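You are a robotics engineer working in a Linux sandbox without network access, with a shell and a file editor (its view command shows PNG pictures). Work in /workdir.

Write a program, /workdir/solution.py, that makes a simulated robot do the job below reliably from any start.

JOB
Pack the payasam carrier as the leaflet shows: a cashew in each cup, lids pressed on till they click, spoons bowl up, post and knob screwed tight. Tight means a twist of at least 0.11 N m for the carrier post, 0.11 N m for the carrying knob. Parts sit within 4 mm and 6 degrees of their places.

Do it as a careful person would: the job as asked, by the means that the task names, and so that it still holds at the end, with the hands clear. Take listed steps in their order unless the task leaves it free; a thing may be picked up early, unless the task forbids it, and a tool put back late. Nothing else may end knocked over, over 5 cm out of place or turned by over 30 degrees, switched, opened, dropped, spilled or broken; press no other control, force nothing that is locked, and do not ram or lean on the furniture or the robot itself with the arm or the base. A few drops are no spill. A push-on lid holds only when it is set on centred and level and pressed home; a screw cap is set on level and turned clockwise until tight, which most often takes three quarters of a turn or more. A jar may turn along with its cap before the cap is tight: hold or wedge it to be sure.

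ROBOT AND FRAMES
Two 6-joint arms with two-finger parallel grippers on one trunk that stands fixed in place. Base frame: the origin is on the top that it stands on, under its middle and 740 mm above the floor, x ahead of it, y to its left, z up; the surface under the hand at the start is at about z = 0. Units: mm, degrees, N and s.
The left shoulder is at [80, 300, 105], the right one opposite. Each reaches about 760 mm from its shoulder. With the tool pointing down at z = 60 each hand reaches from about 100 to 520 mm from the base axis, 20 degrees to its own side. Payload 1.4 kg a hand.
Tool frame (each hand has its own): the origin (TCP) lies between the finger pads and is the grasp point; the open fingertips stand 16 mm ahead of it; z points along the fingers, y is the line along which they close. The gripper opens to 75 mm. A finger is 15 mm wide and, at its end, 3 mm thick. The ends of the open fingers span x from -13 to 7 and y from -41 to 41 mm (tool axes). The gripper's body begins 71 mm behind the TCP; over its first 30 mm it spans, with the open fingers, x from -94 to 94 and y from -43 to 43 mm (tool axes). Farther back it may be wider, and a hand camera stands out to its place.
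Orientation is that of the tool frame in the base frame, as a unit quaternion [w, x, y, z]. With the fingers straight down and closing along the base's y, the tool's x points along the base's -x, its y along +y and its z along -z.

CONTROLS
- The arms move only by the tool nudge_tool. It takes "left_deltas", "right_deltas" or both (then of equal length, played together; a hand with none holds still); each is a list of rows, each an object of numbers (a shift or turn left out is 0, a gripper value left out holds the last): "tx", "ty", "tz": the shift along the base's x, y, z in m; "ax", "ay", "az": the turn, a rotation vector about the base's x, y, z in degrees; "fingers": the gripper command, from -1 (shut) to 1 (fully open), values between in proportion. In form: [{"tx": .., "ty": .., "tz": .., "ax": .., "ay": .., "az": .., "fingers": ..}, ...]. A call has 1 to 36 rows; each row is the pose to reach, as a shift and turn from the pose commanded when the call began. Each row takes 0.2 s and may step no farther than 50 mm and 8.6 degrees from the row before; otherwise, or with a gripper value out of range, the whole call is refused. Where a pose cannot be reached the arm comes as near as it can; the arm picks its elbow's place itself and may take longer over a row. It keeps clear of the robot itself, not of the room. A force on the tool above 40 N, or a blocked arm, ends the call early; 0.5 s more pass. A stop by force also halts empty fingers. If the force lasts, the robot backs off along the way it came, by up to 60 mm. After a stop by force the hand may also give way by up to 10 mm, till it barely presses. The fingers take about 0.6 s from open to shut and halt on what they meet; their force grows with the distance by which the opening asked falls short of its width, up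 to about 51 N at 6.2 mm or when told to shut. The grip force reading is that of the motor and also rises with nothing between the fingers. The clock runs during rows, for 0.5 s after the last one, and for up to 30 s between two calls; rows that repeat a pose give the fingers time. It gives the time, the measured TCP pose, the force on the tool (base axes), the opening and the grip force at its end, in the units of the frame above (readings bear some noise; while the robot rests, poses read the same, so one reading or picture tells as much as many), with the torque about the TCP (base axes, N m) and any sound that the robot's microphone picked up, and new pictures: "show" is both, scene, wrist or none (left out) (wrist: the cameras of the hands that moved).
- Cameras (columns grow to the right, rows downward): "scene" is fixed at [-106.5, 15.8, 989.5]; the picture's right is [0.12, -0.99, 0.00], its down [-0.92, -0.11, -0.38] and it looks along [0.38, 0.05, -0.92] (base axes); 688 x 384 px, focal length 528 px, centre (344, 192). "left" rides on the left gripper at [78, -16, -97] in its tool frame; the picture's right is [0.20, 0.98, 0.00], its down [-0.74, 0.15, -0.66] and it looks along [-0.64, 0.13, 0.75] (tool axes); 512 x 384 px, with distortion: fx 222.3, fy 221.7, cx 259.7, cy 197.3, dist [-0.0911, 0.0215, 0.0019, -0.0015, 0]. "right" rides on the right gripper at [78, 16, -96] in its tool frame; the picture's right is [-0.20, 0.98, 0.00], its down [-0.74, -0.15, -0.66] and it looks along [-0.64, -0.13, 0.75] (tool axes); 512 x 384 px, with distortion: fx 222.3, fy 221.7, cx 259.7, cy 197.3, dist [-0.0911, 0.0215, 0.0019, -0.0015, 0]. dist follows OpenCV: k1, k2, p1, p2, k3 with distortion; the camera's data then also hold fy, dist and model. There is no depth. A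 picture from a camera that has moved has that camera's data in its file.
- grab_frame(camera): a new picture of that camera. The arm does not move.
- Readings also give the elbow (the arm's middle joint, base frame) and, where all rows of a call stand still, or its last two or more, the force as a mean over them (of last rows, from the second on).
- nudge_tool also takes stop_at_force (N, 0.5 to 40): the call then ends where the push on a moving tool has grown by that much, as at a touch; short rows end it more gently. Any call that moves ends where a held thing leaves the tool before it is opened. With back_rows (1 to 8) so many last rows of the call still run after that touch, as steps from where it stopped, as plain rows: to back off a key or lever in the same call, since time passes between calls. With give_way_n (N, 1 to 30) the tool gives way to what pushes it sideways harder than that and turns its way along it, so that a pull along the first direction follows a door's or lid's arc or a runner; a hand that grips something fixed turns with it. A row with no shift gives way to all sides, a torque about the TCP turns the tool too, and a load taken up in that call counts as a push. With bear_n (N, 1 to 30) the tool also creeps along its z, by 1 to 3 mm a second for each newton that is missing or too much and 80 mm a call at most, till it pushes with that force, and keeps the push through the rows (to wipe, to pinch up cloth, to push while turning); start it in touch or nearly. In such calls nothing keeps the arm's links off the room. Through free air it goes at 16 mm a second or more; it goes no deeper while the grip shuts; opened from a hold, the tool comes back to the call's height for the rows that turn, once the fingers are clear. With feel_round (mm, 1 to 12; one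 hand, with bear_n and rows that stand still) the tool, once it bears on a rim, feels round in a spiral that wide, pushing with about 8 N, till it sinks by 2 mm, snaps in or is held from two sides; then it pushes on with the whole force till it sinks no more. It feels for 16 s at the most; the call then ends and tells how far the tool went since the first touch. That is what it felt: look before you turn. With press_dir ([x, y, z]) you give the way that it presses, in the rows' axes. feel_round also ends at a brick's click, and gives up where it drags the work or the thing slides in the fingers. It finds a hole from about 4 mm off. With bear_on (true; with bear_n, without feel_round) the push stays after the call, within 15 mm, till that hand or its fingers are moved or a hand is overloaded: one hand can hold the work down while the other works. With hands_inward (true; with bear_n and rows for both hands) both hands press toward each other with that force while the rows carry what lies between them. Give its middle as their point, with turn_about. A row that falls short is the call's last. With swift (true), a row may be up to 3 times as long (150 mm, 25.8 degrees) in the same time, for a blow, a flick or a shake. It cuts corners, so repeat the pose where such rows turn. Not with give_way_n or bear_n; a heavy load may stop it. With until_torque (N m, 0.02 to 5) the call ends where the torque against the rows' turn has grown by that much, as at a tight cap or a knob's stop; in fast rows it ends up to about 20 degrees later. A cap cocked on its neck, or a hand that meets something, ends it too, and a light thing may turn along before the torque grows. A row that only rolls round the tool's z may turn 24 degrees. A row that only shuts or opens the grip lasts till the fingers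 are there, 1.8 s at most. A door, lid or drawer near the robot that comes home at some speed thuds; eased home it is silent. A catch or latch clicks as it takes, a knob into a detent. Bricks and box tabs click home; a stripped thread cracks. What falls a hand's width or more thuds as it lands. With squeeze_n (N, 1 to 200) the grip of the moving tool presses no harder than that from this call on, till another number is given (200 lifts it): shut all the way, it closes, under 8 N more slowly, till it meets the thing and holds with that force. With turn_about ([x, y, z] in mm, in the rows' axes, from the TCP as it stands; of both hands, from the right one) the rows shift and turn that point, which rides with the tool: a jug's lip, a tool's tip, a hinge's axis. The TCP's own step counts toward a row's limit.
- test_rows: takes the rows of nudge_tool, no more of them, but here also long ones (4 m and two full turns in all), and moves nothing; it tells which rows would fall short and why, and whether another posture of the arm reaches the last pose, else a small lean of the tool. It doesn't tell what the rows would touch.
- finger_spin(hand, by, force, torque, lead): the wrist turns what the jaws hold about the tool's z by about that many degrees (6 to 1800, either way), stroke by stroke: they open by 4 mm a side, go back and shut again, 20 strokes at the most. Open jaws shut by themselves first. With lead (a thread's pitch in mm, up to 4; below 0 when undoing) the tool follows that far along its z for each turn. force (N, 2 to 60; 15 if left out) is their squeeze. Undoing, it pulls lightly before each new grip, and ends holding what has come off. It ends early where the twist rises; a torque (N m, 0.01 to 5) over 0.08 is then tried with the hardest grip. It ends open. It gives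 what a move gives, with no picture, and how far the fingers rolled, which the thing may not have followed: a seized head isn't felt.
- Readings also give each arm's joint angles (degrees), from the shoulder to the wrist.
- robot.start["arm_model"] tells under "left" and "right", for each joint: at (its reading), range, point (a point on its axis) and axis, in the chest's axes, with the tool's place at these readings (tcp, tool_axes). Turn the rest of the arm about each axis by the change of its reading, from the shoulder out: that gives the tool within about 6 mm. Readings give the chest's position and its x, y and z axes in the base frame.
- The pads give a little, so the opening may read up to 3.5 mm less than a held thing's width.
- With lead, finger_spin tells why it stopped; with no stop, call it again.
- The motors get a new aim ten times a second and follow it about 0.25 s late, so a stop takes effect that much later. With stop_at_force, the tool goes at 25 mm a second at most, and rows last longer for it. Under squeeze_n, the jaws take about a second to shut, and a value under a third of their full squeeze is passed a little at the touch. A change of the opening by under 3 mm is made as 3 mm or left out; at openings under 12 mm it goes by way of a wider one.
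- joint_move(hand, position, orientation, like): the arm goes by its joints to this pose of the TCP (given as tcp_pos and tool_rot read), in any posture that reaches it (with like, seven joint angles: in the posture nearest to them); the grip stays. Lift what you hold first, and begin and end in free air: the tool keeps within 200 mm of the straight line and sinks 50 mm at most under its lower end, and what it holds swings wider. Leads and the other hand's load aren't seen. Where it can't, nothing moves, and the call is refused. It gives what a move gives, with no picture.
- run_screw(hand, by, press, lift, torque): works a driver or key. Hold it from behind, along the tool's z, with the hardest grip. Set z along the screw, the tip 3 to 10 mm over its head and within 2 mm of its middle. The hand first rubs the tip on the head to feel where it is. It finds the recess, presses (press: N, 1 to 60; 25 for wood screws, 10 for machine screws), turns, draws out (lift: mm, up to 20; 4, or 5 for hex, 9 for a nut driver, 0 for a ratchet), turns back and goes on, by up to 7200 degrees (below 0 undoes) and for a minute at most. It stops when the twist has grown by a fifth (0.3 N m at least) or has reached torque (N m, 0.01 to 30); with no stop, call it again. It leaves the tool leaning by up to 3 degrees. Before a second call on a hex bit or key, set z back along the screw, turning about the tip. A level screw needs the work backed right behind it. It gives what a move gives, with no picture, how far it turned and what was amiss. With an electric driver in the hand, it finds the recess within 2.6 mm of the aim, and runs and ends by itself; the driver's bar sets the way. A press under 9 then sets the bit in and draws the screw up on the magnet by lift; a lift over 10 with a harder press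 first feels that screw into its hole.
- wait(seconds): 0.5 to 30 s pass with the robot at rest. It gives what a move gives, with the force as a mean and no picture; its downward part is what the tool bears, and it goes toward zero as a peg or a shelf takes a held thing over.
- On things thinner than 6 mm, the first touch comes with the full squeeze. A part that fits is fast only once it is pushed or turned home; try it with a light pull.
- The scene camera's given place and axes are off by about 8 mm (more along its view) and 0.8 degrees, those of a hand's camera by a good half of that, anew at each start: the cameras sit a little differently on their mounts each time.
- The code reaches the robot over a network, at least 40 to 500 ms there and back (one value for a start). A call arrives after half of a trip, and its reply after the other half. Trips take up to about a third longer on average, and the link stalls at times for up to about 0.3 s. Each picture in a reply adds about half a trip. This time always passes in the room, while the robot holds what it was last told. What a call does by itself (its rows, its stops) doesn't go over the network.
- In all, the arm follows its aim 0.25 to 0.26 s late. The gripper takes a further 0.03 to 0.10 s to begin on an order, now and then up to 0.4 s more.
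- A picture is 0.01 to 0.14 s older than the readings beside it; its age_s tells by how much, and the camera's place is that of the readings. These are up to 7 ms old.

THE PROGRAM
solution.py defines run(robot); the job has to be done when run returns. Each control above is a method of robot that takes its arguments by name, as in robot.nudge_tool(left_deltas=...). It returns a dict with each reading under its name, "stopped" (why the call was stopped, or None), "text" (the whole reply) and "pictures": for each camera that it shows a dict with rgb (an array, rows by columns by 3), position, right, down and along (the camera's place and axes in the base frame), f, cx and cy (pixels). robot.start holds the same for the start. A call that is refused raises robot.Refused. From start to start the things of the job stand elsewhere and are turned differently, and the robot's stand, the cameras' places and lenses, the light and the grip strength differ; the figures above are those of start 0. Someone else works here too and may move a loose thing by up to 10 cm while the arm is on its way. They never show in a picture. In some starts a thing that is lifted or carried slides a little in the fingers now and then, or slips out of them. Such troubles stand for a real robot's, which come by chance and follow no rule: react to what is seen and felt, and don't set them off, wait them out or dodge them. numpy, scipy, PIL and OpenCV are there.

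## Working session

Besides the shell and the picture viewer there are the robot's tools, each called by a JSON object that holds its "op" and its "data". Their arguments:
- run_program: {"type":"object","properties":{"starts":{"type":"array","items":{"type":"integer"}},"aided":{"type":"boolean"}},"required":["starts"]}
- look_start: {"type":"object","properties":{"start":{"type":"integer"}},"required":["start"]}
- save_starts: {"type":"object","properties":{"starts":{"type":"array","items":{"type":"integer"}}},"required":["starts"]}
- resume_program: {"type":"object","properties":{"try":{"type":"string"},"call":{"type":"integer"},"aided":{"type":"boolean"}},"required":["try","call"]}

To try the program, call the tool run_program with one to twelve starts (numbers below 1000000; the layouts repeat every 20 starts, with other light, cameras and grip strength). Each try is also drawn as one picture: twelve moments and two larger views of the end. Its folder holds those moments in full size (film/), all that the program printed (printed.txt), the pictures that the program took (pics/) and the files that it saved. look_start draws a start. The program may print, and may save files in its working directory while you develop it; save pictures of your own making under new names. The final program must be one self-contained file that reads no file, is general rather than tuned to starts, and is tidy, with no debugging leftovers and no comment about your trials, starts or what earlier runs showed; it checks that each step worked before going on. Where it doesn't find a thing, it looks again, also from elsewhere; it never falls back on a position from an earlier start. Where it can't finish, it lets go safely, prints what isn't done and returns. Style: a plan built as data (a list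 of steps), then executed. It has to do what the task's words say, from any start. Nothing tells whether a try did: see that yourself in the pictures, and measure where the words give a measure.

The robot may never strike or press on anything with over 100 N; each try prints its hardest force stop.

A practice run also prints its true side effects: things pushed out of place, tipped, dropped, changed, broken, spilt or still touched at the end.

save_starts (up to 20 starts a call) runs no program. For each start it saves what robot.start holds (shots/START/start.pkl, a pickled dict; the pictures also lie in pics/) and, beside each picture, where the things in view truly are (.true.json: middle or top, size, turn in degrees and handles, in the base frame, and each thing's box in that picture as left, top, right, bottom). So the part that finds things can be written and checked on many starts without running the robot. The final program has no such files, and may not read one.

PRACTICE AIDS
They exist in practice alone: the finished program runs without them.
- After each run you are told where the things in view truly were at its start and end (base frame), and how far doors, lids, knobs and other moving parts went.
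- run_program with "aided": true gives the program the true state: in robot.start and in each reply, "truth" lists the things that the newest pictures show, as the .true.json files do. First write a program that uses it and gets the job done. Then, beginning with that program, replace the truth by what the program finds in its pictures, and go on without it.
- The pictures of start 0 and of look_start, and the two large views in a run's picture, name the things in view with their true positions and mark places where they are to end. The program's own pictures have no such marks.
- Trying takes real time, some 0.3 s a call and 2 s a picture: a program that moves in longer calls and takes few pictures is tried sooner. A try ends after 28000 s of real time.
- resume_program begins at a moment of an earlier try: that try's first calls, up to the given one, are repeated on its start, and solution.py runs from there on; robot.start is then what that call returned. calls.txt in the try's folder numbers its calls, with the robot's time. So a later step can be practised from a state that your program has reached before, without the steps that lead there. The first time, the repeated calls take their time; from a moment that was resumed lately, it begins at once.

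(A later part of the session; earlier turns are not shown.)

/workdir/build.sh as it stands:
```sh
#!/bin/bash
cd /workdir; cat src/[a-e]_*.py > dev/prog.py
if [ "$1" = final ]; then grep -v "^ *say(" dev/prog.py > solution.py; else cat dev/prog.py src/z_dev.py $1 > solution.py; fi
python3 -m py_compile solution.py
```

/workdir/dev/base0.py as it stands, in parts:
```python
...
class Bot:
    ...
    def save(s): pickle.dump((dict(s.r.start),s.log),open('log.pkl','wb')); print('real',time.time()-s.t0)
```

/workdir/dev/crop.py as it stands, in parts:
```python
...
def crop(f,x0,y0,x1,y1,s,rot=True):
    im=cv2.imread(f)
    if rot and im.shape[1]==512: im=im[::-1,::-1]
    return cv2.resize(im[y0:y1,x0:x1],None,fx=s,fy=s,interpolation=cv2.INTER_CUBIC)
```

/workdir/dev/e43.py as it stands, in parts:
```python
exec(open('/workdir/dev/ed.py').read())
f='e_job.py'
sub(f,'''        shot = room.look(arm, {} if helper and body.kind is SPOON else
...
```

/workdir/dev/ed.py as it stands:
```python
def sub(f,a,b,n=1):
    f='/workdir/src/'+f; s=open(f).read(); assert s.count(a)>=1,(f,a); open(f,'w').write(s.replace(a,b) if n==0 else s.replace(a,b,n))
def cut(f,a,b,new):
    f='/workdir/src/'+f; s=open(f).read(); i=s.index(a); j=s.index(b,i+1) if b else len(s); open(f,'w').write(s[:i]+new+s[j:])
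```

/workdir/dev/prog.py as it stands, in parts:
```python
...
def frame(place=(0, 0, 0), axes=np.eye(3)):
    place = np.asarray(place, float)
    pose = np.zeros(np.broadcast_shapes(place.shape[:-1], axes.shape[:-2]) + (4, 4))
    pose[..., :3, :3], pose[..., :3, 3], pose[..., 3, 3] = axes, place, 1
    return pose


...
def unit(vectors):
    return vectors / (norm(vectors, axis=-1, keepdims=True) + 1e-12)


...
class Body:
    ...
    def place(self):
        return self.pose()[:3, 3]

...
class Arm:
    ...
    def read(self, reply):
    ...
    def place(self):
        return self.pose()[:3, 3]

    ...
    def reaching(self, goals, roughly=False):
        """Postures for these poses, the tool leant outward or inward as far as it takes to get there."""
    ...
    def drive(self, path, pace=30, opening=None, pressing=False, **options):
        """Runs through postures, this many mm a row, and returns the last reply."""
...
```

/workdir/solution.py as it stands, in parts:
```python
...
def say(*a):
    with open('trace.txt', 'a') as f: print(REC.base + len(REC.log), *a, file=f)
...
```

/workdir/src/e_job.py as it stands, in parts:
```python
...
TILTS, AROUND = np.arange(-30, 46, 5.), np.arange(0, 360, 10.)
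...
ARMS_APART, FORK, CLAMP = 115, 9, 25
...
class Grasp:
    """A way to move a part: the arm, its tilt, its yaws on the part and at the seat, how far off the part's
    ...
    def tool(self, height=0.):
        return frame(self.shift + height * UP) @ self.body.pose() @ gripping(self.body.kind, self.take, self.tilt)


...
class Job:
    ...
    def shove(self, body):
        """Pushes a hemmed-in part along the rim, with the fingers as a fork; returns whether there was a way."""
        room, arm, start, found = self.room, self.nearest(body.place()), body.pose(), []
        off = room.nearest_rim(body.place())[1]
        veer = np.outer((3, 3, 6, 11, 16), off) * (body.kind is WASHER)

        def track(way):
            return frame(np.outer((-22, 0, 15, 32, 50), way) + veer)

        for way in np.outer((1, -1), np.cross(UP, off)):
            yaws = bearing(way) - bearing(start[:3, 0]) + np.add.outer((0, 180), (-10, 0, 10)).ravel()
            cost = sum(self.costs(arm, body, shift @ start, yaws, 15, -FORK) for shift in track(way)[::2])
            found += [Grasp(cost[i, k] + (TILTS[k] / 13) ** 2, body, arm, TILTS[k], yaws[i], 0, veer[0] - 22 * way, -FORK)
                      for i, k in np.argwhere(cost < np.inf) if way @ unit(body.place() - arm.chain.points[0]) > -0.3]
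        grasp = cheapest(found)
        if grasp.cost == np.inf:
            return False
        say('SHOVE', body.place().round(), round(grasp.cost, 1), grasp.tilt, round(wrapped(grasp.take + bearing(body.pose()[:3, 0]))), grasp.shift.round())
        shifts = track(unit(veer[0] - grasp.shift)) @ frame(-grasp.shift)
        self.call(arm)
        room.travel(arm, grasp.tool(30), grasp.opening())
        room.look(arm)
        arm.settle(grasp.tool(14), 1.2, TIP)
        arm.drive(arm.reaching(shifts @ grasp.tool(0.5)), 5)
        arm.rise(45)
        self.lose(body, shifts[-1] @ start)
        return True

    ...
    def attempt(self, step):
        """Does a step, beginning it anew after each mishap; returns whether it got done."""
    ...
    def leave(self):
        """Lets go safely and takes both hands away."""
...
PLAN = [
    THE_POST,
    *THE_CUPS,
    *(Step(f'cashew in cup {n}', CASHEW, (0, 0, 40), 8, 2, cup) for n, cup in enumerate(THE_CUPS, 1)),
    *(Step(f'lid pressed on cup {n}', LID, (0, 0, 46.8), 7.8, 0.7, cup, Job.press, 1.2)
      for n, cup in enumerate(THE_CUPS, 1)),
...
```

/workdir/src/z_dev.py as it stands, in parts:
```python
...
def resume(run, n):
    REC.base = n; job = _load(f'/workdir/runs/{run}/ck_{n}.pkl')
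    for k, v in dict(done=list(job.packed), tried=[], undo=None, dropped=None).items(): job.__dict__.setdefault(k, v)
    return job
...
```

```bash
cd /workdir && export OMP_NUM_THREADS=1 && python3 - <<'E'
exec(open('dev/ed.py').read())
sub('e_job.py','''            found += [Grasp(cost[i, k] + (TILTS[k] / 13) ** 2, body, arm, TILTS[k], yaws[i], 0, veer[0] - 22 * way, -FORK)
                      for i, k in np.argwhere(cost < np.inf) if way @ unit(body.place() - arm.chain.points[0]) > -0.3]
''','''            cost += (TILTS / 13) ** 2
            found += [Grasp(cost[i, k], body, arm, TILTS[k], yaws[i], 0, veer[0] - 22 * way, -FORK)
                      for i, k in np.argwhere(cost < np.inf) if way @ unit(body.place() - arm.chain.points[0]) > -0.3]
''')
sub('e_job.py','''        shifts = track(unit(veer[0] - grasp.shift)) @ frame(-grasp.shift)
''','''        shifts = track(unit(veer[0] - grasp.shift))
''')
sub('e_job.py','''        arm.drive(arm.reaching(shifts @ grasp.tool(0.5)), 5)
''','''        arm.drive(arm.reaching(shifts @ frame(-grasp.shift) @ grasp.tool(0.5)), 5)
''')
E
cat > dev/x10.py <<'E'
def experiment(robot):
    job = resume('048_start279', 817); globals()["ATTEMPTS"] = 6
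    print(job.attempt(PLAN[14]))
    job.leave()
E
./build.sh dev/x10.py; grep -n CKPT runs/048_start279/trace.txt; grep -v "^ *say(" dev/prog.py | awk 'length>120'; diff <(grep -v "^ *say(" dev/prog.py) dev/final2.py
```

```text
53:75 CKPT survey
136:229 CKPT after 0 True
176:285 CKPT after 1 True
204:316 CKPT after 2 True
235:352 CKPT after 3 True
272:397 CKPT after 4 True
311:444 CKPT after 5 True
332:471 CKPT after 6 True
353:496 CKPT after 7 True
382:539 CKPT after 8 True
424:596 CKPT after 9 True
458:642 CKPT after 10 True
490:703 CKPT after 11 True
534:769 CKPT after 12 True
574:817 CKPT after 13 True
667:1046 CKPT after 14 True
774:1253 CKPT after 15 True
847:1353 CKPT after 16 True
879:1399 CKPT after 17 True
916:1451 CKPT after 18 True
948:1492 CKPT after 19 True
397c397
<     def shows(self, body, least=0.):
---
>     def shows(self, body):
399c399
<         return bool(fit and fit.support > max(body.kind.clear, least) and fit.share > 0.2)
---
>         return bool(fit and fit.support > body.kind.clear and fit.share > 0.2)
867,871d866
<     def behind_knob(self, target, eye):
<         """Whether the line of sight to a place runs close by the carrier's axis."""
<         ray, axis = (target - eye)[:2], (self.carrier.place() - eye)[:2]
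<         return norm(axis - ray * np.clip(axis @ ray / (ray @ ray), 0, 1)) < 24
< 
1144c1139
< PLAINLY, ATTEMPTS = 0.29, 16
---
> ATTEMPTS = 16
1519c1514
<         """Pushes a hemmed-in part along the rim, with the fingers as a fork; returns whether there was a way."""
---
>         """Pushes a hemmed-in cashew along the rim, with the fingers as a fork; returns whether there was a way."""
1521,1527c1516
<         off = room.nearest_rim(body.place())[1]
<         veer = np.outer((3, 3, 6, 11, 16), off) * (body.kind is WASHER)
< 
<         def track(way):
<             return frame(np.outer((-22, 0, 15, 32, 50), way) + veer)
< 
<         for way in np.outer((1, -1), np.cross(UP, off)):
---
>         for way in np.outer((1, -1), np.cross(UP, room.nearest_rim(body.place())[1])):
1529,1531c1518,1519
<             cost = sum(self.costs(arm, body, shift @ start, yaws, 15, -FORK) for shift in track(way)[::2])
<             cost += (TILTS / 13) ** 2
<             found += [Grasp(cost[i, k], body, arm, TILTS[k], yaws[i], 0, veer[0] - 22 * way, -FORK)
---
>             cost = sum(self.costs(arm, body, frame(run * way) @ start, yaws, 15, -FORK) for run in (-22, 15, 50))
>             found += [Grasp(cost[i, k] + (TILTS[k] / 13) ** 2, body, arm, TILTS[k], yaws[i], 0, -22 * way, -FORK)
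1536d1523
<         shifts = track(unit(veer[0] - grasp.shift))
1541c1528
<         arm.drive(arm.reaching(shifts @ frame(-grasp.shift) @ grasp.tool(0.5)), 5)
---
>         arm.drive(arm.reaching(frame(np.outer(np.linspace(0, -3.3, 6), grasp.shift)) @ grasp.tool(0.5)), 5)
1543c1530
<         self.lose(body, shifts[-1] @ start)
---
>         self.lose(body, frame(-3 * grasp.shift) @ start)
1603,1604c1590
<             hidden = arm.held.kind is SPOON and room.behind_knob(target, (pose @ helper.camera.local)[:3, 3])
<             if hidden or cdist(bones, busy).min() < self.apart or room.clearance(pose, cloud)[0] < 18:
---
>             if cdist(bones, busy).min() < self.apart or room.clearance(pose, cloud)[0] < 18:
1753,1754c1739
<             seen = shot.shows(body, PLAINLY) and (body.kind is not CASHEW or shot.shows(seat.parent))
<             if seen and seat.holds(body, sunk):
---
>             if shot.shows(body) and seat.holds(body, sunk) and (body.kind is not CASHEW or shot.shows(seat.parent)):
1760c1745
<         if body.kind is SPOON or body.kind is not CASHEW and (body.misses > 2 or not seat.holds(body, sunk)):
---
>         if body.kind is not CASHEW and (body.misses > 2 or not seat.holds(body, sunk)):
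1786c1771
<         seen = sum(shot.shows(body, PLAINLY) for shot in shots) > 1
---
>         seen = sum(shot.shows(body) and shot.fits[body].support > 0.3 for shot in shots) > 1
1797c1782
<             if kind in (CASHEW, WASHER) and (cost > 20 or len(self.failures(body.place())) > 1) and self.shove(body):
---
>             if kind is CASHEW and (cost > 20 or len(self.failures(body.place())) > 1) and self.shove(body):
```

{"op": "resume_program", "data": {"try": "048_start279", "call": 817, "aided": true}}

```text
start 279: the program ran to its end; ended at 1407 s after 59 calls; force stops 0; side effects: none; picture: runs/050_start279/film.png
truly, at the start (base frame, mm): carrier base middle [315.0, -80.0, 22.0], turned -90.0 degrees; payasam cup middle [289.0, 102.0, 32.0], turned 161.0 degrees; payasam spoon middle [414.0, -240.0, 56.0], turned -90.0 degrees; payasam cup middle [300.0, 183.0, 32.0], turned -163.0 degrees; fried cashew middle [432.0, 125.0, 9.0], turned -28.0 degrees; payasam spoon middle [414.0, -290.0, 56.0], turned -90.0 degrees; payasam cup middle [375.0, 90.0, 32.0], turned 90.0 degrees; fried cashew middle [326.0, 287.0, 9.0], turned -109.0 degrees; payasam spoon middle [414.0, -340.0, 56.0], turned -90.0 degrees; payasam cup middle [405.0, 200.0, 32.0], turned 59.0 degrees; payasam spoon middle [414.0, -390.0, 56.0], turned -90.0 degrees; keeper plate middle [265.0, -433.0, 10.0], turned 90.0 degrees; cup lid middle [253.0, -245.0, 10.0], turned 90.0 degrees; cup lid middle [253.0, -330.0, 10.0], turned 90.0 degrees; cup lid middle [337.0, -245.0, 10.0], turned 90.0 degrees; cup lid middle [337.0, -330.0, 10.0], turned 90.0 degrees
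truly, at the end (base frame, mm): carrier base middle [315.0, -81.0, 22.0], turned -90.0 degrees; payasam cup middle [356.0, -41.0, 35.0], turned 141.0 degrees; payasam spoon middle [414.0, -240.0, 56.0], turned -90.0 degrees; payasam cup middle [274.0, -119.0, 35.0], turned 147.0 degrees; payasam spoon middle [414.0, -290.0, 56.0], turned -90.0 degrees; payasam cup middle [354.0, -120.0, 35.0], turned 70.0 degrees; payasam spoon middle [414.0, -340.0, 56.0], turned -90.0 degrees; payasam cup middle [273.0, -40.0, 35.0], turned 19.0 degrees; payasam spoon middle [414.0, -390.0, 56.0], turned -90.0 degrees; keeper plate middle [314.0, -81.0, 74.0], turned 160.0 degrees; thick washer middle [314.0, -80.0, 84.0], turned 103.0 degrees; cup lid middle [273.0, -40.0, 60.0], turned 81.0 degrees; cup lid middle [356.0, -41.0, 60.0], turned 136.0 degrees; cup lid middle [274.0, -119.0, 60.0], turned 42.0 degrees; cup lid middle [354.0, -120.0, 60.0], turned 140.0 degrees; carrying knob middle [358.0, -457.0, 25.0], turned 90.0 degrees
True
real 109 cpu 23
```

```bash
cd /workdir && cut -c1-200 runs/050_start279/trace.txt
```

```text
817 STEP 14 washer on the post
822 SHOVE [ 192. -306.   -0.] 8.0 0.0 -90 [-3. 22.  0.]
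824   look r [ 1.4 -0.3  0.4] washer:0.08/0.5
826   settle 2 [ 3.1  0.1 18.7] -> [-0.5  0.  -1.1] [ 0.  1. -0.]
828 LOST washer [ 176. -356.   -0.]
830   look r [ 2.9 -0.   1. ]
832   look r [2.  1.7 0.6] carrier:0.59/0.1
834   look r [ 1.   1.7 -0.4] carrier:0.44/0.3
834 NOTICED washer [ 180. -370.    0.] 0.35 0.53
836 ROUTE washer [ 180. -370.    0.] [316. -79.  80.] 3.8 right 15.0 30 310.0 [-3. -0.  0.] direct
838   look r [2.8 0.7 0.3] carrier:0.36/0.4 washer:0.40/1.0>[ 1.9  1.8 -0.  -0.   0.   0. ]
839   settle 0 [-1.2  0.1 -0.7] -> [-1.2  0.1 -0.7] [ 0.4 -0.3  0.4]
840   look r [ 2.5 -0.4  0.6] carrier:0.39/0.4 washer:0.40/1.0
841   settle 0 [-0.6  0.8  0.3] -> [-0.6  0.8  0.3] [-0.1  0.5  0.2]
842   look r [ 0.4  0.1 -0.3] carrier:0.37/0.3
842   settle 0 [-0.4  1.  -0.1] -> [-0.4  1.  -0.1] [-0.1  0.4  0.1]
847   look r [ 2.5 -0.1  0.6] carrier:0.38/0.5 washer:0.45/0.6>[ 1.  -0.3  0.6 -0.1 -1.3 -0.1] ERR[ 4. -0. -3.] 1/2
847   depth 2.9
847   width 20.1
849   look r [-0.5 -0.2  0. ] carrier:0.40/0.2 washer:0.45/0.6 ERR[ 5.  0. -4.] 3/1
850   helper [100] 120
851   look r [ 0.3 -0.2  0. ] carrier:0.43/0.2 washer:0.48/0.5>[ 0.4 -0.  -0.4 -0.1  3.3  0.1] ERR[ 4.  1. -4.] 3/4
852   look l [ 0.2 -0.4 -0. ] carrier:0.46/0.5 ERR[ 4.  1. -4.] 3/4
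853   clamped 18.0
855   settle 1 [2.3 1.3 4.9] -> [ 0.  -0.5  0.8] [-0.1 -0.2 -0.2]
856   look r [-0.  -0.3 -0.2] carrier:0.42/0.2 ERR[ 4.  0. -3.] 1/0
857   look l [ 0.1  0.1 -0. ] carrier:0.43/0.5 ERR[ 4.  0. -3.] 1/0
858   settle 1 [ 0.  -0.8  1.7] -> [-0.3  0.6 -0.7] [ 0.2 -0.   0.1]
859   first [ 1.5 -2.6 15.8] 0.9 [2.9 3.  3.4]
860   look r [ 0.1 -0.3 -0.6] carrier:0.43/0.2 ERR[ 4.  1. -3.] 2/1
861   look l [0.1 0.  0.1] carrier:0.42/0.5 ERR[ 4.  1. -3.] 2/1
861   seen [ 1.2 -2.8 15.2] 0.8
863   look r [ 0.  -0.2  0.2] carrier:0.47/0.2 ERR[ 4.  1. -4.] 2/1
864   look l [ 0.  0. -0.] carrier:0.45/0.5 ERR[ 4.  1. -4.] 2/1
864   second [ 1.6 -2.8  0.6] 0.9 [-0.6  0.1  2.7]
868   look r [ 0.1 -0.1 -0. ] carrier:0.42/0.2 washer:0.37/0.7>[ 0.1 -0.6 -0.4  0.5 -1.6  0.1]
868   placed [ 0.7 -1.7 -0.9]  1.7 0.37
868 TRUE washer [-1.  1.] 84.0 tilt 0 yaw 13
868 CKPT after 14 True
```

View /workdir/runs/050_start279/film.png

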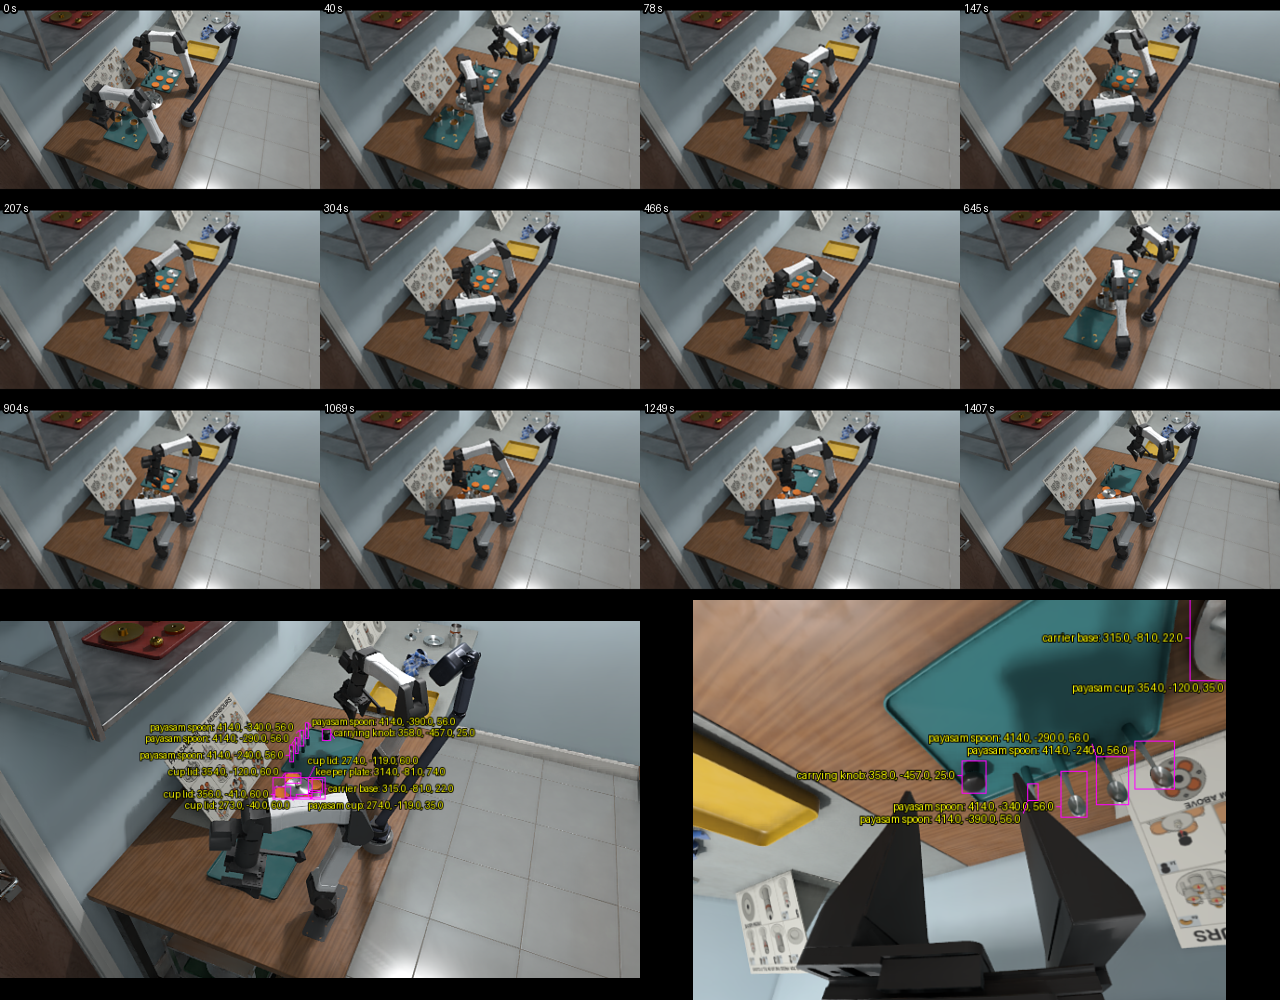

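```bash
cd /workdir && ./build.sh final && cp solution.py dev/final3.py && md5sum solution.py && grep -c "say(" solution.py; awk 'length>120' solution.py | wc -l; grep -n "truth\|open(\|pickle" solution.py; wc -l solution.py; python3 -m pyflakes solution.py 2>&1 | head; df -h /workdir | tail -1
```

```text
af63e19ce23d76e4a4a2a58ffeb7d9a8  solution.py
0
0
2004 solution.py
python3.13: No module named pyflakes
/dev/vda        252G   13G   69G  16% /
```

{"op": "run_program", "data": {"starts": [122,139,108,109,110,120]}}

```text
start 122: the program ran to its end; ended at 1828 s after 1189 calls; force stops 0; side effects: none; picture: runs/051_start122/film.png
truly, at the start (base frame, mm): carrier base middle [334.0, 74.0, 22.0], turned -175.0 degrees; payasam cup middle [233.0, 242.0, 32.0], turned 11.0 degrees; payasam spoon middle [408.0, -93.0, 56.0], turned -90.0 degrees; payasam cup middle [269.0, 353.0, 32.0], turned -98.0 degrees; fried cashew middle [350.0, 425.0, 9.0], turned 102.0 degrees; payasam spoon middle [408.0, -143.0, 56.0], turned -90.0 degrees; payasam cup middle [392.0, 252.0, 32.0], turned 66.0 degrees; fried cashew middle [316.0, 292.0, 9.0], turned -118.0 degrees; payasam spoon middle [409.0, -193.0, 56.0], turned -90.0 degrees; payasam cup middle [375.0, 330.0, 32.0], turned 90.0 degrees; fried cashew middle [424.0, 392.0, 9.0], turned -53.0 degrees; payasam spoon middle [409.0, -243.0, 56.0], turned -90.0 degrees; keeper plate middle [260.0, -287.0, 10.0], turned 90.0 degrees; thick washer middle [368.0, -256.0, 8.0], turned 154.0 degrees; cup lid middle [247.0, -99.0, 10.0], turned 90.0 degrees; cup lid middle [248.0, -184.0, 10.0], turned 90.0 degrees
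truly, at the end (base frame, mm): carrier base middle [333.0, 73.0, 22.0], turned -176.0 degrees; payasam cup middle [296.0, 31.0, 35.0], turned -65.0 degrees; payasam spoon middle [330.0, 151.0, 59.0], turned -85.0 degrees; payasam cup middle [369.0, 117.0, 35.0], turned -113.0 degrees; payasam spoon middle [341.0, -4.0, 59.0], turned -86.0 degrees; payasam cup middle [290.0, 111.0, 35.0], turned 30.0 degrees; payasam spoon middle [259.0, 67.0, 59.0], turned -85.0 degrees; payasam cup middle [377.0, 38.0, 35.0], turned 44.0 degrees; payasam spoon middle [415.0, 79.0, 59.0], turned -84.0 degrees; keeper plate middle [334.0, 74.0, 74.0], turned 141.0 degrees; thick washer middle [334.0, 73.0, 84.0], turned -173.0 degrees; cup lid middle [369.0, 117.0, 60.0], turned 105.0 degrees; cup lid middle [377.0, 38.0, 60.0], turned 115.0 degrees; cup lid middle [296.0, 31.0, 60.0], turned 106.0 degrees; cup lid middle [290.0, 111.0, 60.0], turned 114.0 degrees; carrying knob middle [333.0, 73.0, 108.0], turned 131.0 degrees
spoon in tube 4: the spoon does not sit right
The carrier is packed.

start 139: the program ran to its end; ended at 1916 s after 1204 calls; force stops 0; side effects: none; picture: runs/051_start139/film.png
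truly, at the start (base frame, mm): carrier base middle [315.0, -80.0, 22.0], turned -90.0 degrees; payasam cup middle [289.0, 102.0, 32.0], turned 161.0 degrees; fried cashew middle [247.0, 275.0, 9.0], turned 90.0 degrees; payasam spoon middle [414.0, -240.0, 56.0], turned -90.0 degrees; payasam cup middle [300.0, 183.0, 32.0], turned -163.0 degrees; fried cashew middle [432.0, 125.0, 9.0], turned -28.0 degrees; payasam spoon middle [414.0, -290.0, 56.0], turned -90.0 degrees; payasam cup middle [375.0, 90.0, 32.0], turned 90.0 degrees; fried cashew middle [326.0, 287.0, 9.0], turned -109.0 degrees; payasam spoon middle [414.0, -340.0, 56.0], turned -90.0 degrees; payasam cup middle [405.0, 200.0, 32.0], turned 59.0 degrees; fried cashew middle [270.0, 241.0, 9.0], turned 179.0 degrees; payasam spoon middle [414.0, -390.0, 56.0], turned -90.0 degrees; keeper plate middle [265.0, -433.0, 10.0], turned 90.0 degrees; thick washer middle [190.0, -307.0, 4.0], turned 95.0 degrees; cup lid middle [253.0, -245.0, 10.0], turned 90.0 degrees
truly, at the end (base frame, mm): carrier base middle [315.0, -81.0, 22.0], turned -90.0 degrees; payasam cup middle [355.0, -40.0, 35.0], turned 141.0 degrees; payasam spoon middle [317.0, -159.0, 59.0], turned -91.0 degrees; payasam cup middle [274.0, -120.0, 35.0], turned 147.0 degrees; payasam spoon middle [317.0, -3.0, 59.0], turned -92.0 degrees; payasam cup middle [354.0, -120.0, 35.0], turned 70.0 degrees; payasam spoon middle [396.0, -81.0, 59.0], turned -94.0 degrees; payasam cup middle [275.0, -40.0, 35.0], turned 19.0 degrees; payasam spoon middle [240.0, -81.0, 59.0], turned -92.0 degrees; keeper plate middle [315.0, -81.0, 74.0], turned 160.0 degrees; thick washer middle [315.0, -81.0, 84.0], turned 119.0 degrees; cup lid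 middle [275.0, -40.0, 60.0], turned -161.0 degrees; cup lid middle [355.0, -40.0, 60.0], turned 137.0 degrees; cup lid middle [274.0, -120.0, 60.0], turned 91.0 degrees; cup lid middle [354.0, -120.0, 60.0], turned 108.0 degrees; carrying knob middle [315.0, -81.0, 108.0], turned 145.0 degrees
spoon in tube 4: the spoon does not sit right
The carrier is packed.

start 108: the program ran to its end; ended at 2012 s after 1231 calls; force stops 0; side effects: none; picture: runs/051_start108/film.png
truly, at the start (base frame, mm): carrier base middle [315.0, 120.0, 22.0], turned -90.0 degrees; payasam cup middle [277.0, 320.0, 32.0], turned -74.0 degrees; payasam spoon middle [414.0, -40.0, 56.0], turned -90.0 degrees; payasam cup middle [276.0, 403.0, 32.0], turned -81.0 degrees; fried cashew middle [288.0, 460.0, 9.0], turned 96.0 degrees; payasam spoon middle [414.0, -90.0, 56.0], turned -90.0 degrees; payasam cup middle [392.0, 288.0, 32.0], turned 180.0 degrees; payasam spoon middle [414.0, -140.0, 56.0], turned -90.0 degrees; payasam cup middle [375.0, 380.0, 32.0], turned 90.0 degrees; fried cashew middle [338.0, 257.0, 9.0], turned 32.0 degrees; payasam spoon middle [414.0, -190.0, 56.0], turned -90.0 degrees; keeper plate middle [265.0, -233.0, 10.0], turned 90.0 degrees; cup lid middle [253.0, -45.0, 10.0], turned 90.0 degrees; cup lid middle [253.0, -130.0, 10.0], turned 90.0 degrees; cup lid middle [337.0, -45.0, 10.0], turned 90.0 degrees; cup lid middle [353.0, -129.0, 10.0], turned -107.0 degrees
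truly, at the end (base frame, mm): carrier base middle [315.0, 120.0, 22.0], turned -90.0 degrees; payasam cup middle [273.0, 80.0, 35.0], turned -164.0 degrees; payasam spoon middle [395.0, 120.0, 59.0], turned -89.0 degrees; payasam cup middle [273.0, 161.0, 35.0], turned -141.0 degrees; payasam spoon middle [318.0, 42.0, 59.0], turned -93.0 degrees; payasam cup middle [355.0, 159.0, 35.0], turned 170.0 degrees; payasam spoon middle [240.0, 120.0, 59.0], turned -91.0 degrees; payasam cup middle [355.0, 80.0, 35.0], turned 40.0 degrees; payasam spoon middle [316.0, 198.0, 59.0], turned -90.0 degrees; keeper plate middle [314.0, 120.0, 74.0], turned 129.0 degrees; thick washer middle [314.0, 120.0, 84.0], turned 8.0 degrees; cup lid middle [355.0, 159.0, 60.0], turned 111.0 degrees; cup lid middle [355.0, 80.0, 60.0], turned 100.0 degrees; cup lid middle [273.0, 161.0, 60.0], turned 150.0 degrees; cup lid middle [273.0, 80.0, 60.0], turned -77.0 degrees; carrying knob middle [315.0, 120.0, 108.0], turned 104.0 degrees
spoon in tube 3: the spoon does not sit right
The carrier is packed.

start 109: the program ran to its end; ended at 1725 s after 1147 calls; force stops 0; side effects: none; picture: runs/051_start109/film.png
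truly, at the start (base frame, mm): carrier base middle [315.0, -180.0, 22.0], turned -90.0 degrees; payasam cup middle [269.0, -28.0, 32.0], turned -107.0 degrees; fried cashew middle [247.0, 175.0, 9.0], turned 90.0 degrees; payasam spoon middle [416.0, -342.0, 56.0], turned -91.0 degrees; payasam cup middle [265.0, 80.0, 32.0], turned 90.0 degrees; fried cashew middle [351.0, 169.0, 9.0], turned -157.0 degrees; payasam spoon middle [416.0, -392.0, 56.0], turned -91.0 degrees; payasam cup middle [375.0, -10.0, 32.0], turned 90.0 degrees; fried cashew middle [192.0, 46.0, 5.0], turned 89.0 degrees; payasam spoon middle [415.0, -442.0, 56.0], turned -91.0 degrees; payasam cup middle [403.0, 64.0, 32.0], turned -152.0 degrees; fried cashew middle [420.0, 205.0, 9.0], turned -97.0 degrees; payasam spoon middle [415.0, -492.0, 56.0], turned -91.0 degrees; keeper plate middle [266.0, -533.0, 10.0], turned 89.0 degrees; thick washer middle [351.0, -499.0, 8.0], turned 89.0 degrees; cup lid middle [256.0, -345.0, 10.0], turned 89.0 degrees
truly, at the end (base frame, mm): carrier base middle [315.0, -180.0, 22.0], turned -90.0 degrees; payasam cup middle [356.0, -141.0, 35.0], turned -127.0 degrees; payasam spoon middle [240.0, -180.0, 59.0], turned -93.0 degrees; payasam cup middle [275.0, -139.0, 35.0], turned 79.0 degrees; payasam spoon middle [318.0, -258.0, 59.0], turned -91.0 degrees; payasam cup middle [275.0, -219.0, 35.0], turned 69.0 degrees; payasam spoon middle [395.0, -180.0, 59.0], turned -93.0 degrees; payasam cup middle [354.0, -220.0, 35.0], turned 167.0 degrees; payasam spoon middle [318.0, -103.0, 59.0], turned -91.0 degrees; keeper plate middle [315.0, -180.0, 74.0], turned 161.0 degrees; thick washer middle [315.0, -181.0, 84.0], turned -170.0 degrees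; cup lid middle [275.0, -139.0, 60.0], turned 171.0 degrees; cup lid middle [356.0, -141.0, 60.0], turned 151.0 degrees; cup lid middle [275.0, -219.0, 60.0], turned -161.0 degrees; cup lid middle [354.0, -220.0, 60.0], turned 109.0 degrees; carrying knob middle [315.0, -180.0, 108.0], turned 150.0 degrees
cup 1 in its ring: the cup is not where it was
spoon in tube 4: the spoon does not sit right
The carrier is packed.

start 110: the program ran to its end; ended at 1782 s after 1226 calls; force stops 0; side effects: none; picture: runs/051_start110/film.png
truly, at the start (base frame, mm): carrier base middle [325.0, 14.0, 22.0], turned -90.0 degrees; fried cashew middle [247.0, 375.0, 9.0], turned 90.0 degrees; payasam spoon middle [414.0, -140.0, 56.0], turned -90.0 degrees; payasam cup middle [303.0, 295.0, 32.0], turned 21.0 degrees; fried cashew middle [223.0, 312.0, 9.0], turned 140.0 degrees; payasam spoon middle [414.0, -190.0, 56.0], turned -90.0 degrees; payasam cup middle [410.0, 189.0, 32.0], turned -86.0 degrees; fried cashew middle [355.0, 360.0, 9.0], turned 133.0 degrees; payasam spoon middle [414.0, -240.0, 56.0], turned -90.0 degrees; payasam cup middle [375.0, 280.0, 32.0], turned 90.0 degrees; payasam spoon middle [414.0, -290.0, 56.0], turned -90.0 degrees; keeper plate middle [265.0, -333.0, 10.0], turned 90.0 degrees; thick washer middle [350.0, -298.0, 8.0], turned 90.0 degrees; cup lid middle [253.0, -145.0, 10.0], turned 90.0 degrees; cup lid middle [253.0, -230.0, 10.0], turned 90.0 degrees; cup lid middle [337.0, -145.0, 10.0], turned 90.0 degrees
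truly, at the end (base frame, mm): carrier base middle [325.0, 13.0, 22.0], turned -90.0 degrees; payasam cup middle [365.0, -25.0, 35.0], turned 71.0 degrees; payasam spoon middle [250.0, 13.0, 59.0], turned -87.0 degrees; payasam cup middle [364.0, 55.0, 35.0], turned 12.0 degrees; payasam spoon middle [328.0, -64.0, 59.0], turned -89.0 degrees; payasam cup middle [284.0, -26.0, 35.0], turned -164.0 degrees; payasam spoon middle [328.0, 91.0, 59.0], turned -91.0 degrees; payasam cup middle [283.0, 54.0, 35.0], turned 40.0 degrees; payasam spoon middle [405.0, 14.0, 59.0], turned -90.0 degrees; keeper plate middle [325.0, 13.0, 74.0], turned 153.0 degrees; thick washer middle [325.0, 13.0, 84.0], turned 132.0 degrees; cup lid middle [365.0, -25.0, 60.0], turned 91.0 degrees; cup lid middle [364.0, 55.0, 60.0], turned 118.0 degrees; cup lid middle [284.0, -26.0, 60.0], turned 102.0 degrees; cup lid middle [283.0, 54.0, 60.0], turned 40.0 degrees; carrying knob middle [325.0, 13.0, 108.0], turned 136.0 degrees
spoon in tube 4: the spoon does not sit right
spoon in tube 4: the spoon does not sit right
The carrier is packed.

start 120: the program ran to its end; ended at 1857 s after 1328 calls; force stops 0; side effects: none; picture: runs/051_start120/film.png
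truly, at the start (base frame, mm): carrier base middle [315.0, 70.0, 22.0], turned -90.0 degrees; fried cashew middle [232.0, 426.0, 9.0], turned 93.0 degrees; payasam spoon middle [414.0, -90.0, 56.0], turned -90.0 degrees; payasam cup middle [231.0, 319.0, 32.0], turned 126.0 degrees; fried cashew middle [300.0, 354.0, 9.0], turned -56.0 degrees; payasam spoon middle [414.0, -140.0, 56.0], turned -90.0 degrees; payasam cup middle [406.0, 261.0, 32.0], turned -168.0 degrees; fried cashew middle [306.0, 434.0, 9.0], turned 56.0 degrees; payasam spoon middle [414.0, -190.0, 56.0], turned -90.0 degrees; payasam cup middle [364.0, 337.0, 32.0], turned 93.0 degrees; fried cashew middle [313.0, 249.0, 9.0], turned 26.0 degrees; payasam spoon middle [414.0, -240.0, 56.0], turned -90.0 degrees; keeper plate middle [265.0, -283.0, 10.0], turned 90.0 degrees; thick washer middle [368.0, -262.0, 8.0], turned -164.0 degrees; cup lid middle [253.0, -95.0, 10.0], turned 90.0 degrees; cup lid middle [253.0, -180.0, 10.0], turned 90.0 degrees
truly, at the end (base frame, mm): carrier base middle [315.0, 70.0, 22.0], turned -90.0 degrees; payasam cup middle [274.0, 110.0, 35.0], turned -172.0 degrees; payasam spoon middle [317.0, 148.0, 59.0], turned -91.0 degrees; payasam cup middle [275.0, 31.0, 35.0], turned 3.0 degrees; payasam spoon middle [318.0, -8.0, 59.0], turned -91.0 degrees; payasam cup middle [354.0, 30.0, 35.0], turned 162.0 degrees; payasam spoon middle [240.0, 70.0, 59.0], turned -90.0 degrees; payasam cup middle [356.0, 110.0, 35.0], turned 73.0 degrees; payasam spoon middle [397.0, 70.0, 59.0], turned -90.0 degrees; keeper plate middle [315.0, 70.0, 74.0], turned 101.0 degrees; thick washer middle [315.0, 70.0, 84.0], turned 178.0 degrees; cup lid middle [354.0, 30.0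, 60.0], turned 89.0 degrees; cup lid middle [356.0, 110.0, 60.0], turned 91.0 degrees; cup lid middle [275.0, 31.0, 60.0], turned 142.0 degrees; cup lid middle [274.0, 110.0, 60.0], turned 120.0 degrees; carrying knob middle [315.0, 70.0, 108.0], turned 139.0 degrees
lid pressed on cup 4: the lid is not where it was
keeper plate on the post: the right arm was stopped: stopped in row 1 (right hand): the held thing left the tool; the commanded pose is now the measured one
washer on the post: the washer hangs too low in the fingers
spoon in tube 2: the spoon does not sit right
spoon in tube 3: the spoon does not sit right
The carrier is packed.
```

```bash
cd /workdir && md5sum solution.py dev/final3.py && ls runs | tail -7 && ls runs/051_start122 runs/051_start122/film && grep -n "TUBE_PLAY\|BOWL\|TUBES\|^SPOON\|^RINGS" src/[a-d]_*.py | head -20; for s in 122 139 108 109 110 120; do echo "== $s"; cat runs/051_start$s/printed.txt | cut -c1-200 | tail -7; done; python3 - <<'E'
from PIL import Image
S=(122,139,108,109,110,120)
out=Image.new('RGB',(1280,400*3))
for part in (0,1):
    for i,s in enumerate(S[3*part:3*part+3]):
        im=Image.open(f'/workdir/runs/051_start{s}/film.png'); out.paste(im.crop((0,600,1280,1000)),(0,400*i))
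    out.save(f'/workdir/v/end{part}.png')
E
```

```text
af63e19ce23d76e4a4a2a58ffeb7d9a8  solution.py
af63e19ce23d76e4a4a2a58ffeb7d9a8  dev/final3.py
050_start279
051_start108
051_start109
051_start110
051_start120
051_start122
051_start139
runs/051_start122:
calls.txt
film
film.png
pics
printed.txt
solution.py

runs/051_start122/film:
00_0s.png
01_40s.png
02_90s.png
03_165s.png
04_279s.png
05_429s.png
06_655s.png
07_909s.png
08_1125s.png
09_1314s.png
10_1625s.png
11_1828s.png
src/a_geo.py:225:RINGS = [(x, y) for x in (40.15, -40.15) for y in (40.15, -40.15)]
src/a_geo.py:226:TUBES = [(78, 0), (0, 78), (-78, 0), (0, -78)]
src/a_geo.py:228:TUBE_PLAY, BOWL = 2.5, 87.6
src/a_geo.py:260:          *(Lathe([(7.3, DECK + 0.1), (7.3, TUBE_TOP), (6.8, TUBE_TOP), (6.8, DECK)], at, [2, 3]) for at in TUBES)),
src/a_geo.py:285:SPOON = Kind(
src/a_geo.py:287:    Shape(Wire([(-1.5, 9 * c, BOWL + 15.4 * s, 1) for c, s in zip(*arc(-74, 254, 28))], (-1.5, 0, BOWL)),
== 122
spoon in tube 4: the spoon does not sit right
The carrier is packed.
== 139
spoon in tube 4: the spoon does not sit right
The carrier is packed.
== 108
spoon in tube 3: the spoon does not sit right
The carrier is packed.
== 109
cup 1 in its ring: the cup is not where it was
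spoon in tube 4: the spoon does not sit right
The carrier is packed.
== 110
spoon in tube 4: the spoon does not sit right
spoon in tube 4: the spoon does not sit right
The carrier is packed.
== 120
lid pressed on cup 4: the lid is not where it was
keeper plate on the post: the right arm was stopped: stopped in row 1 (right hand): the held thing left the tool; the commanded pose is now the measured one
washer on the post: the washer hangs too low in the fingers
spoon in tube 2: the spoon does not sit right
spoon in tube 3: the spoon does not sit right
The carrier is packed.
```

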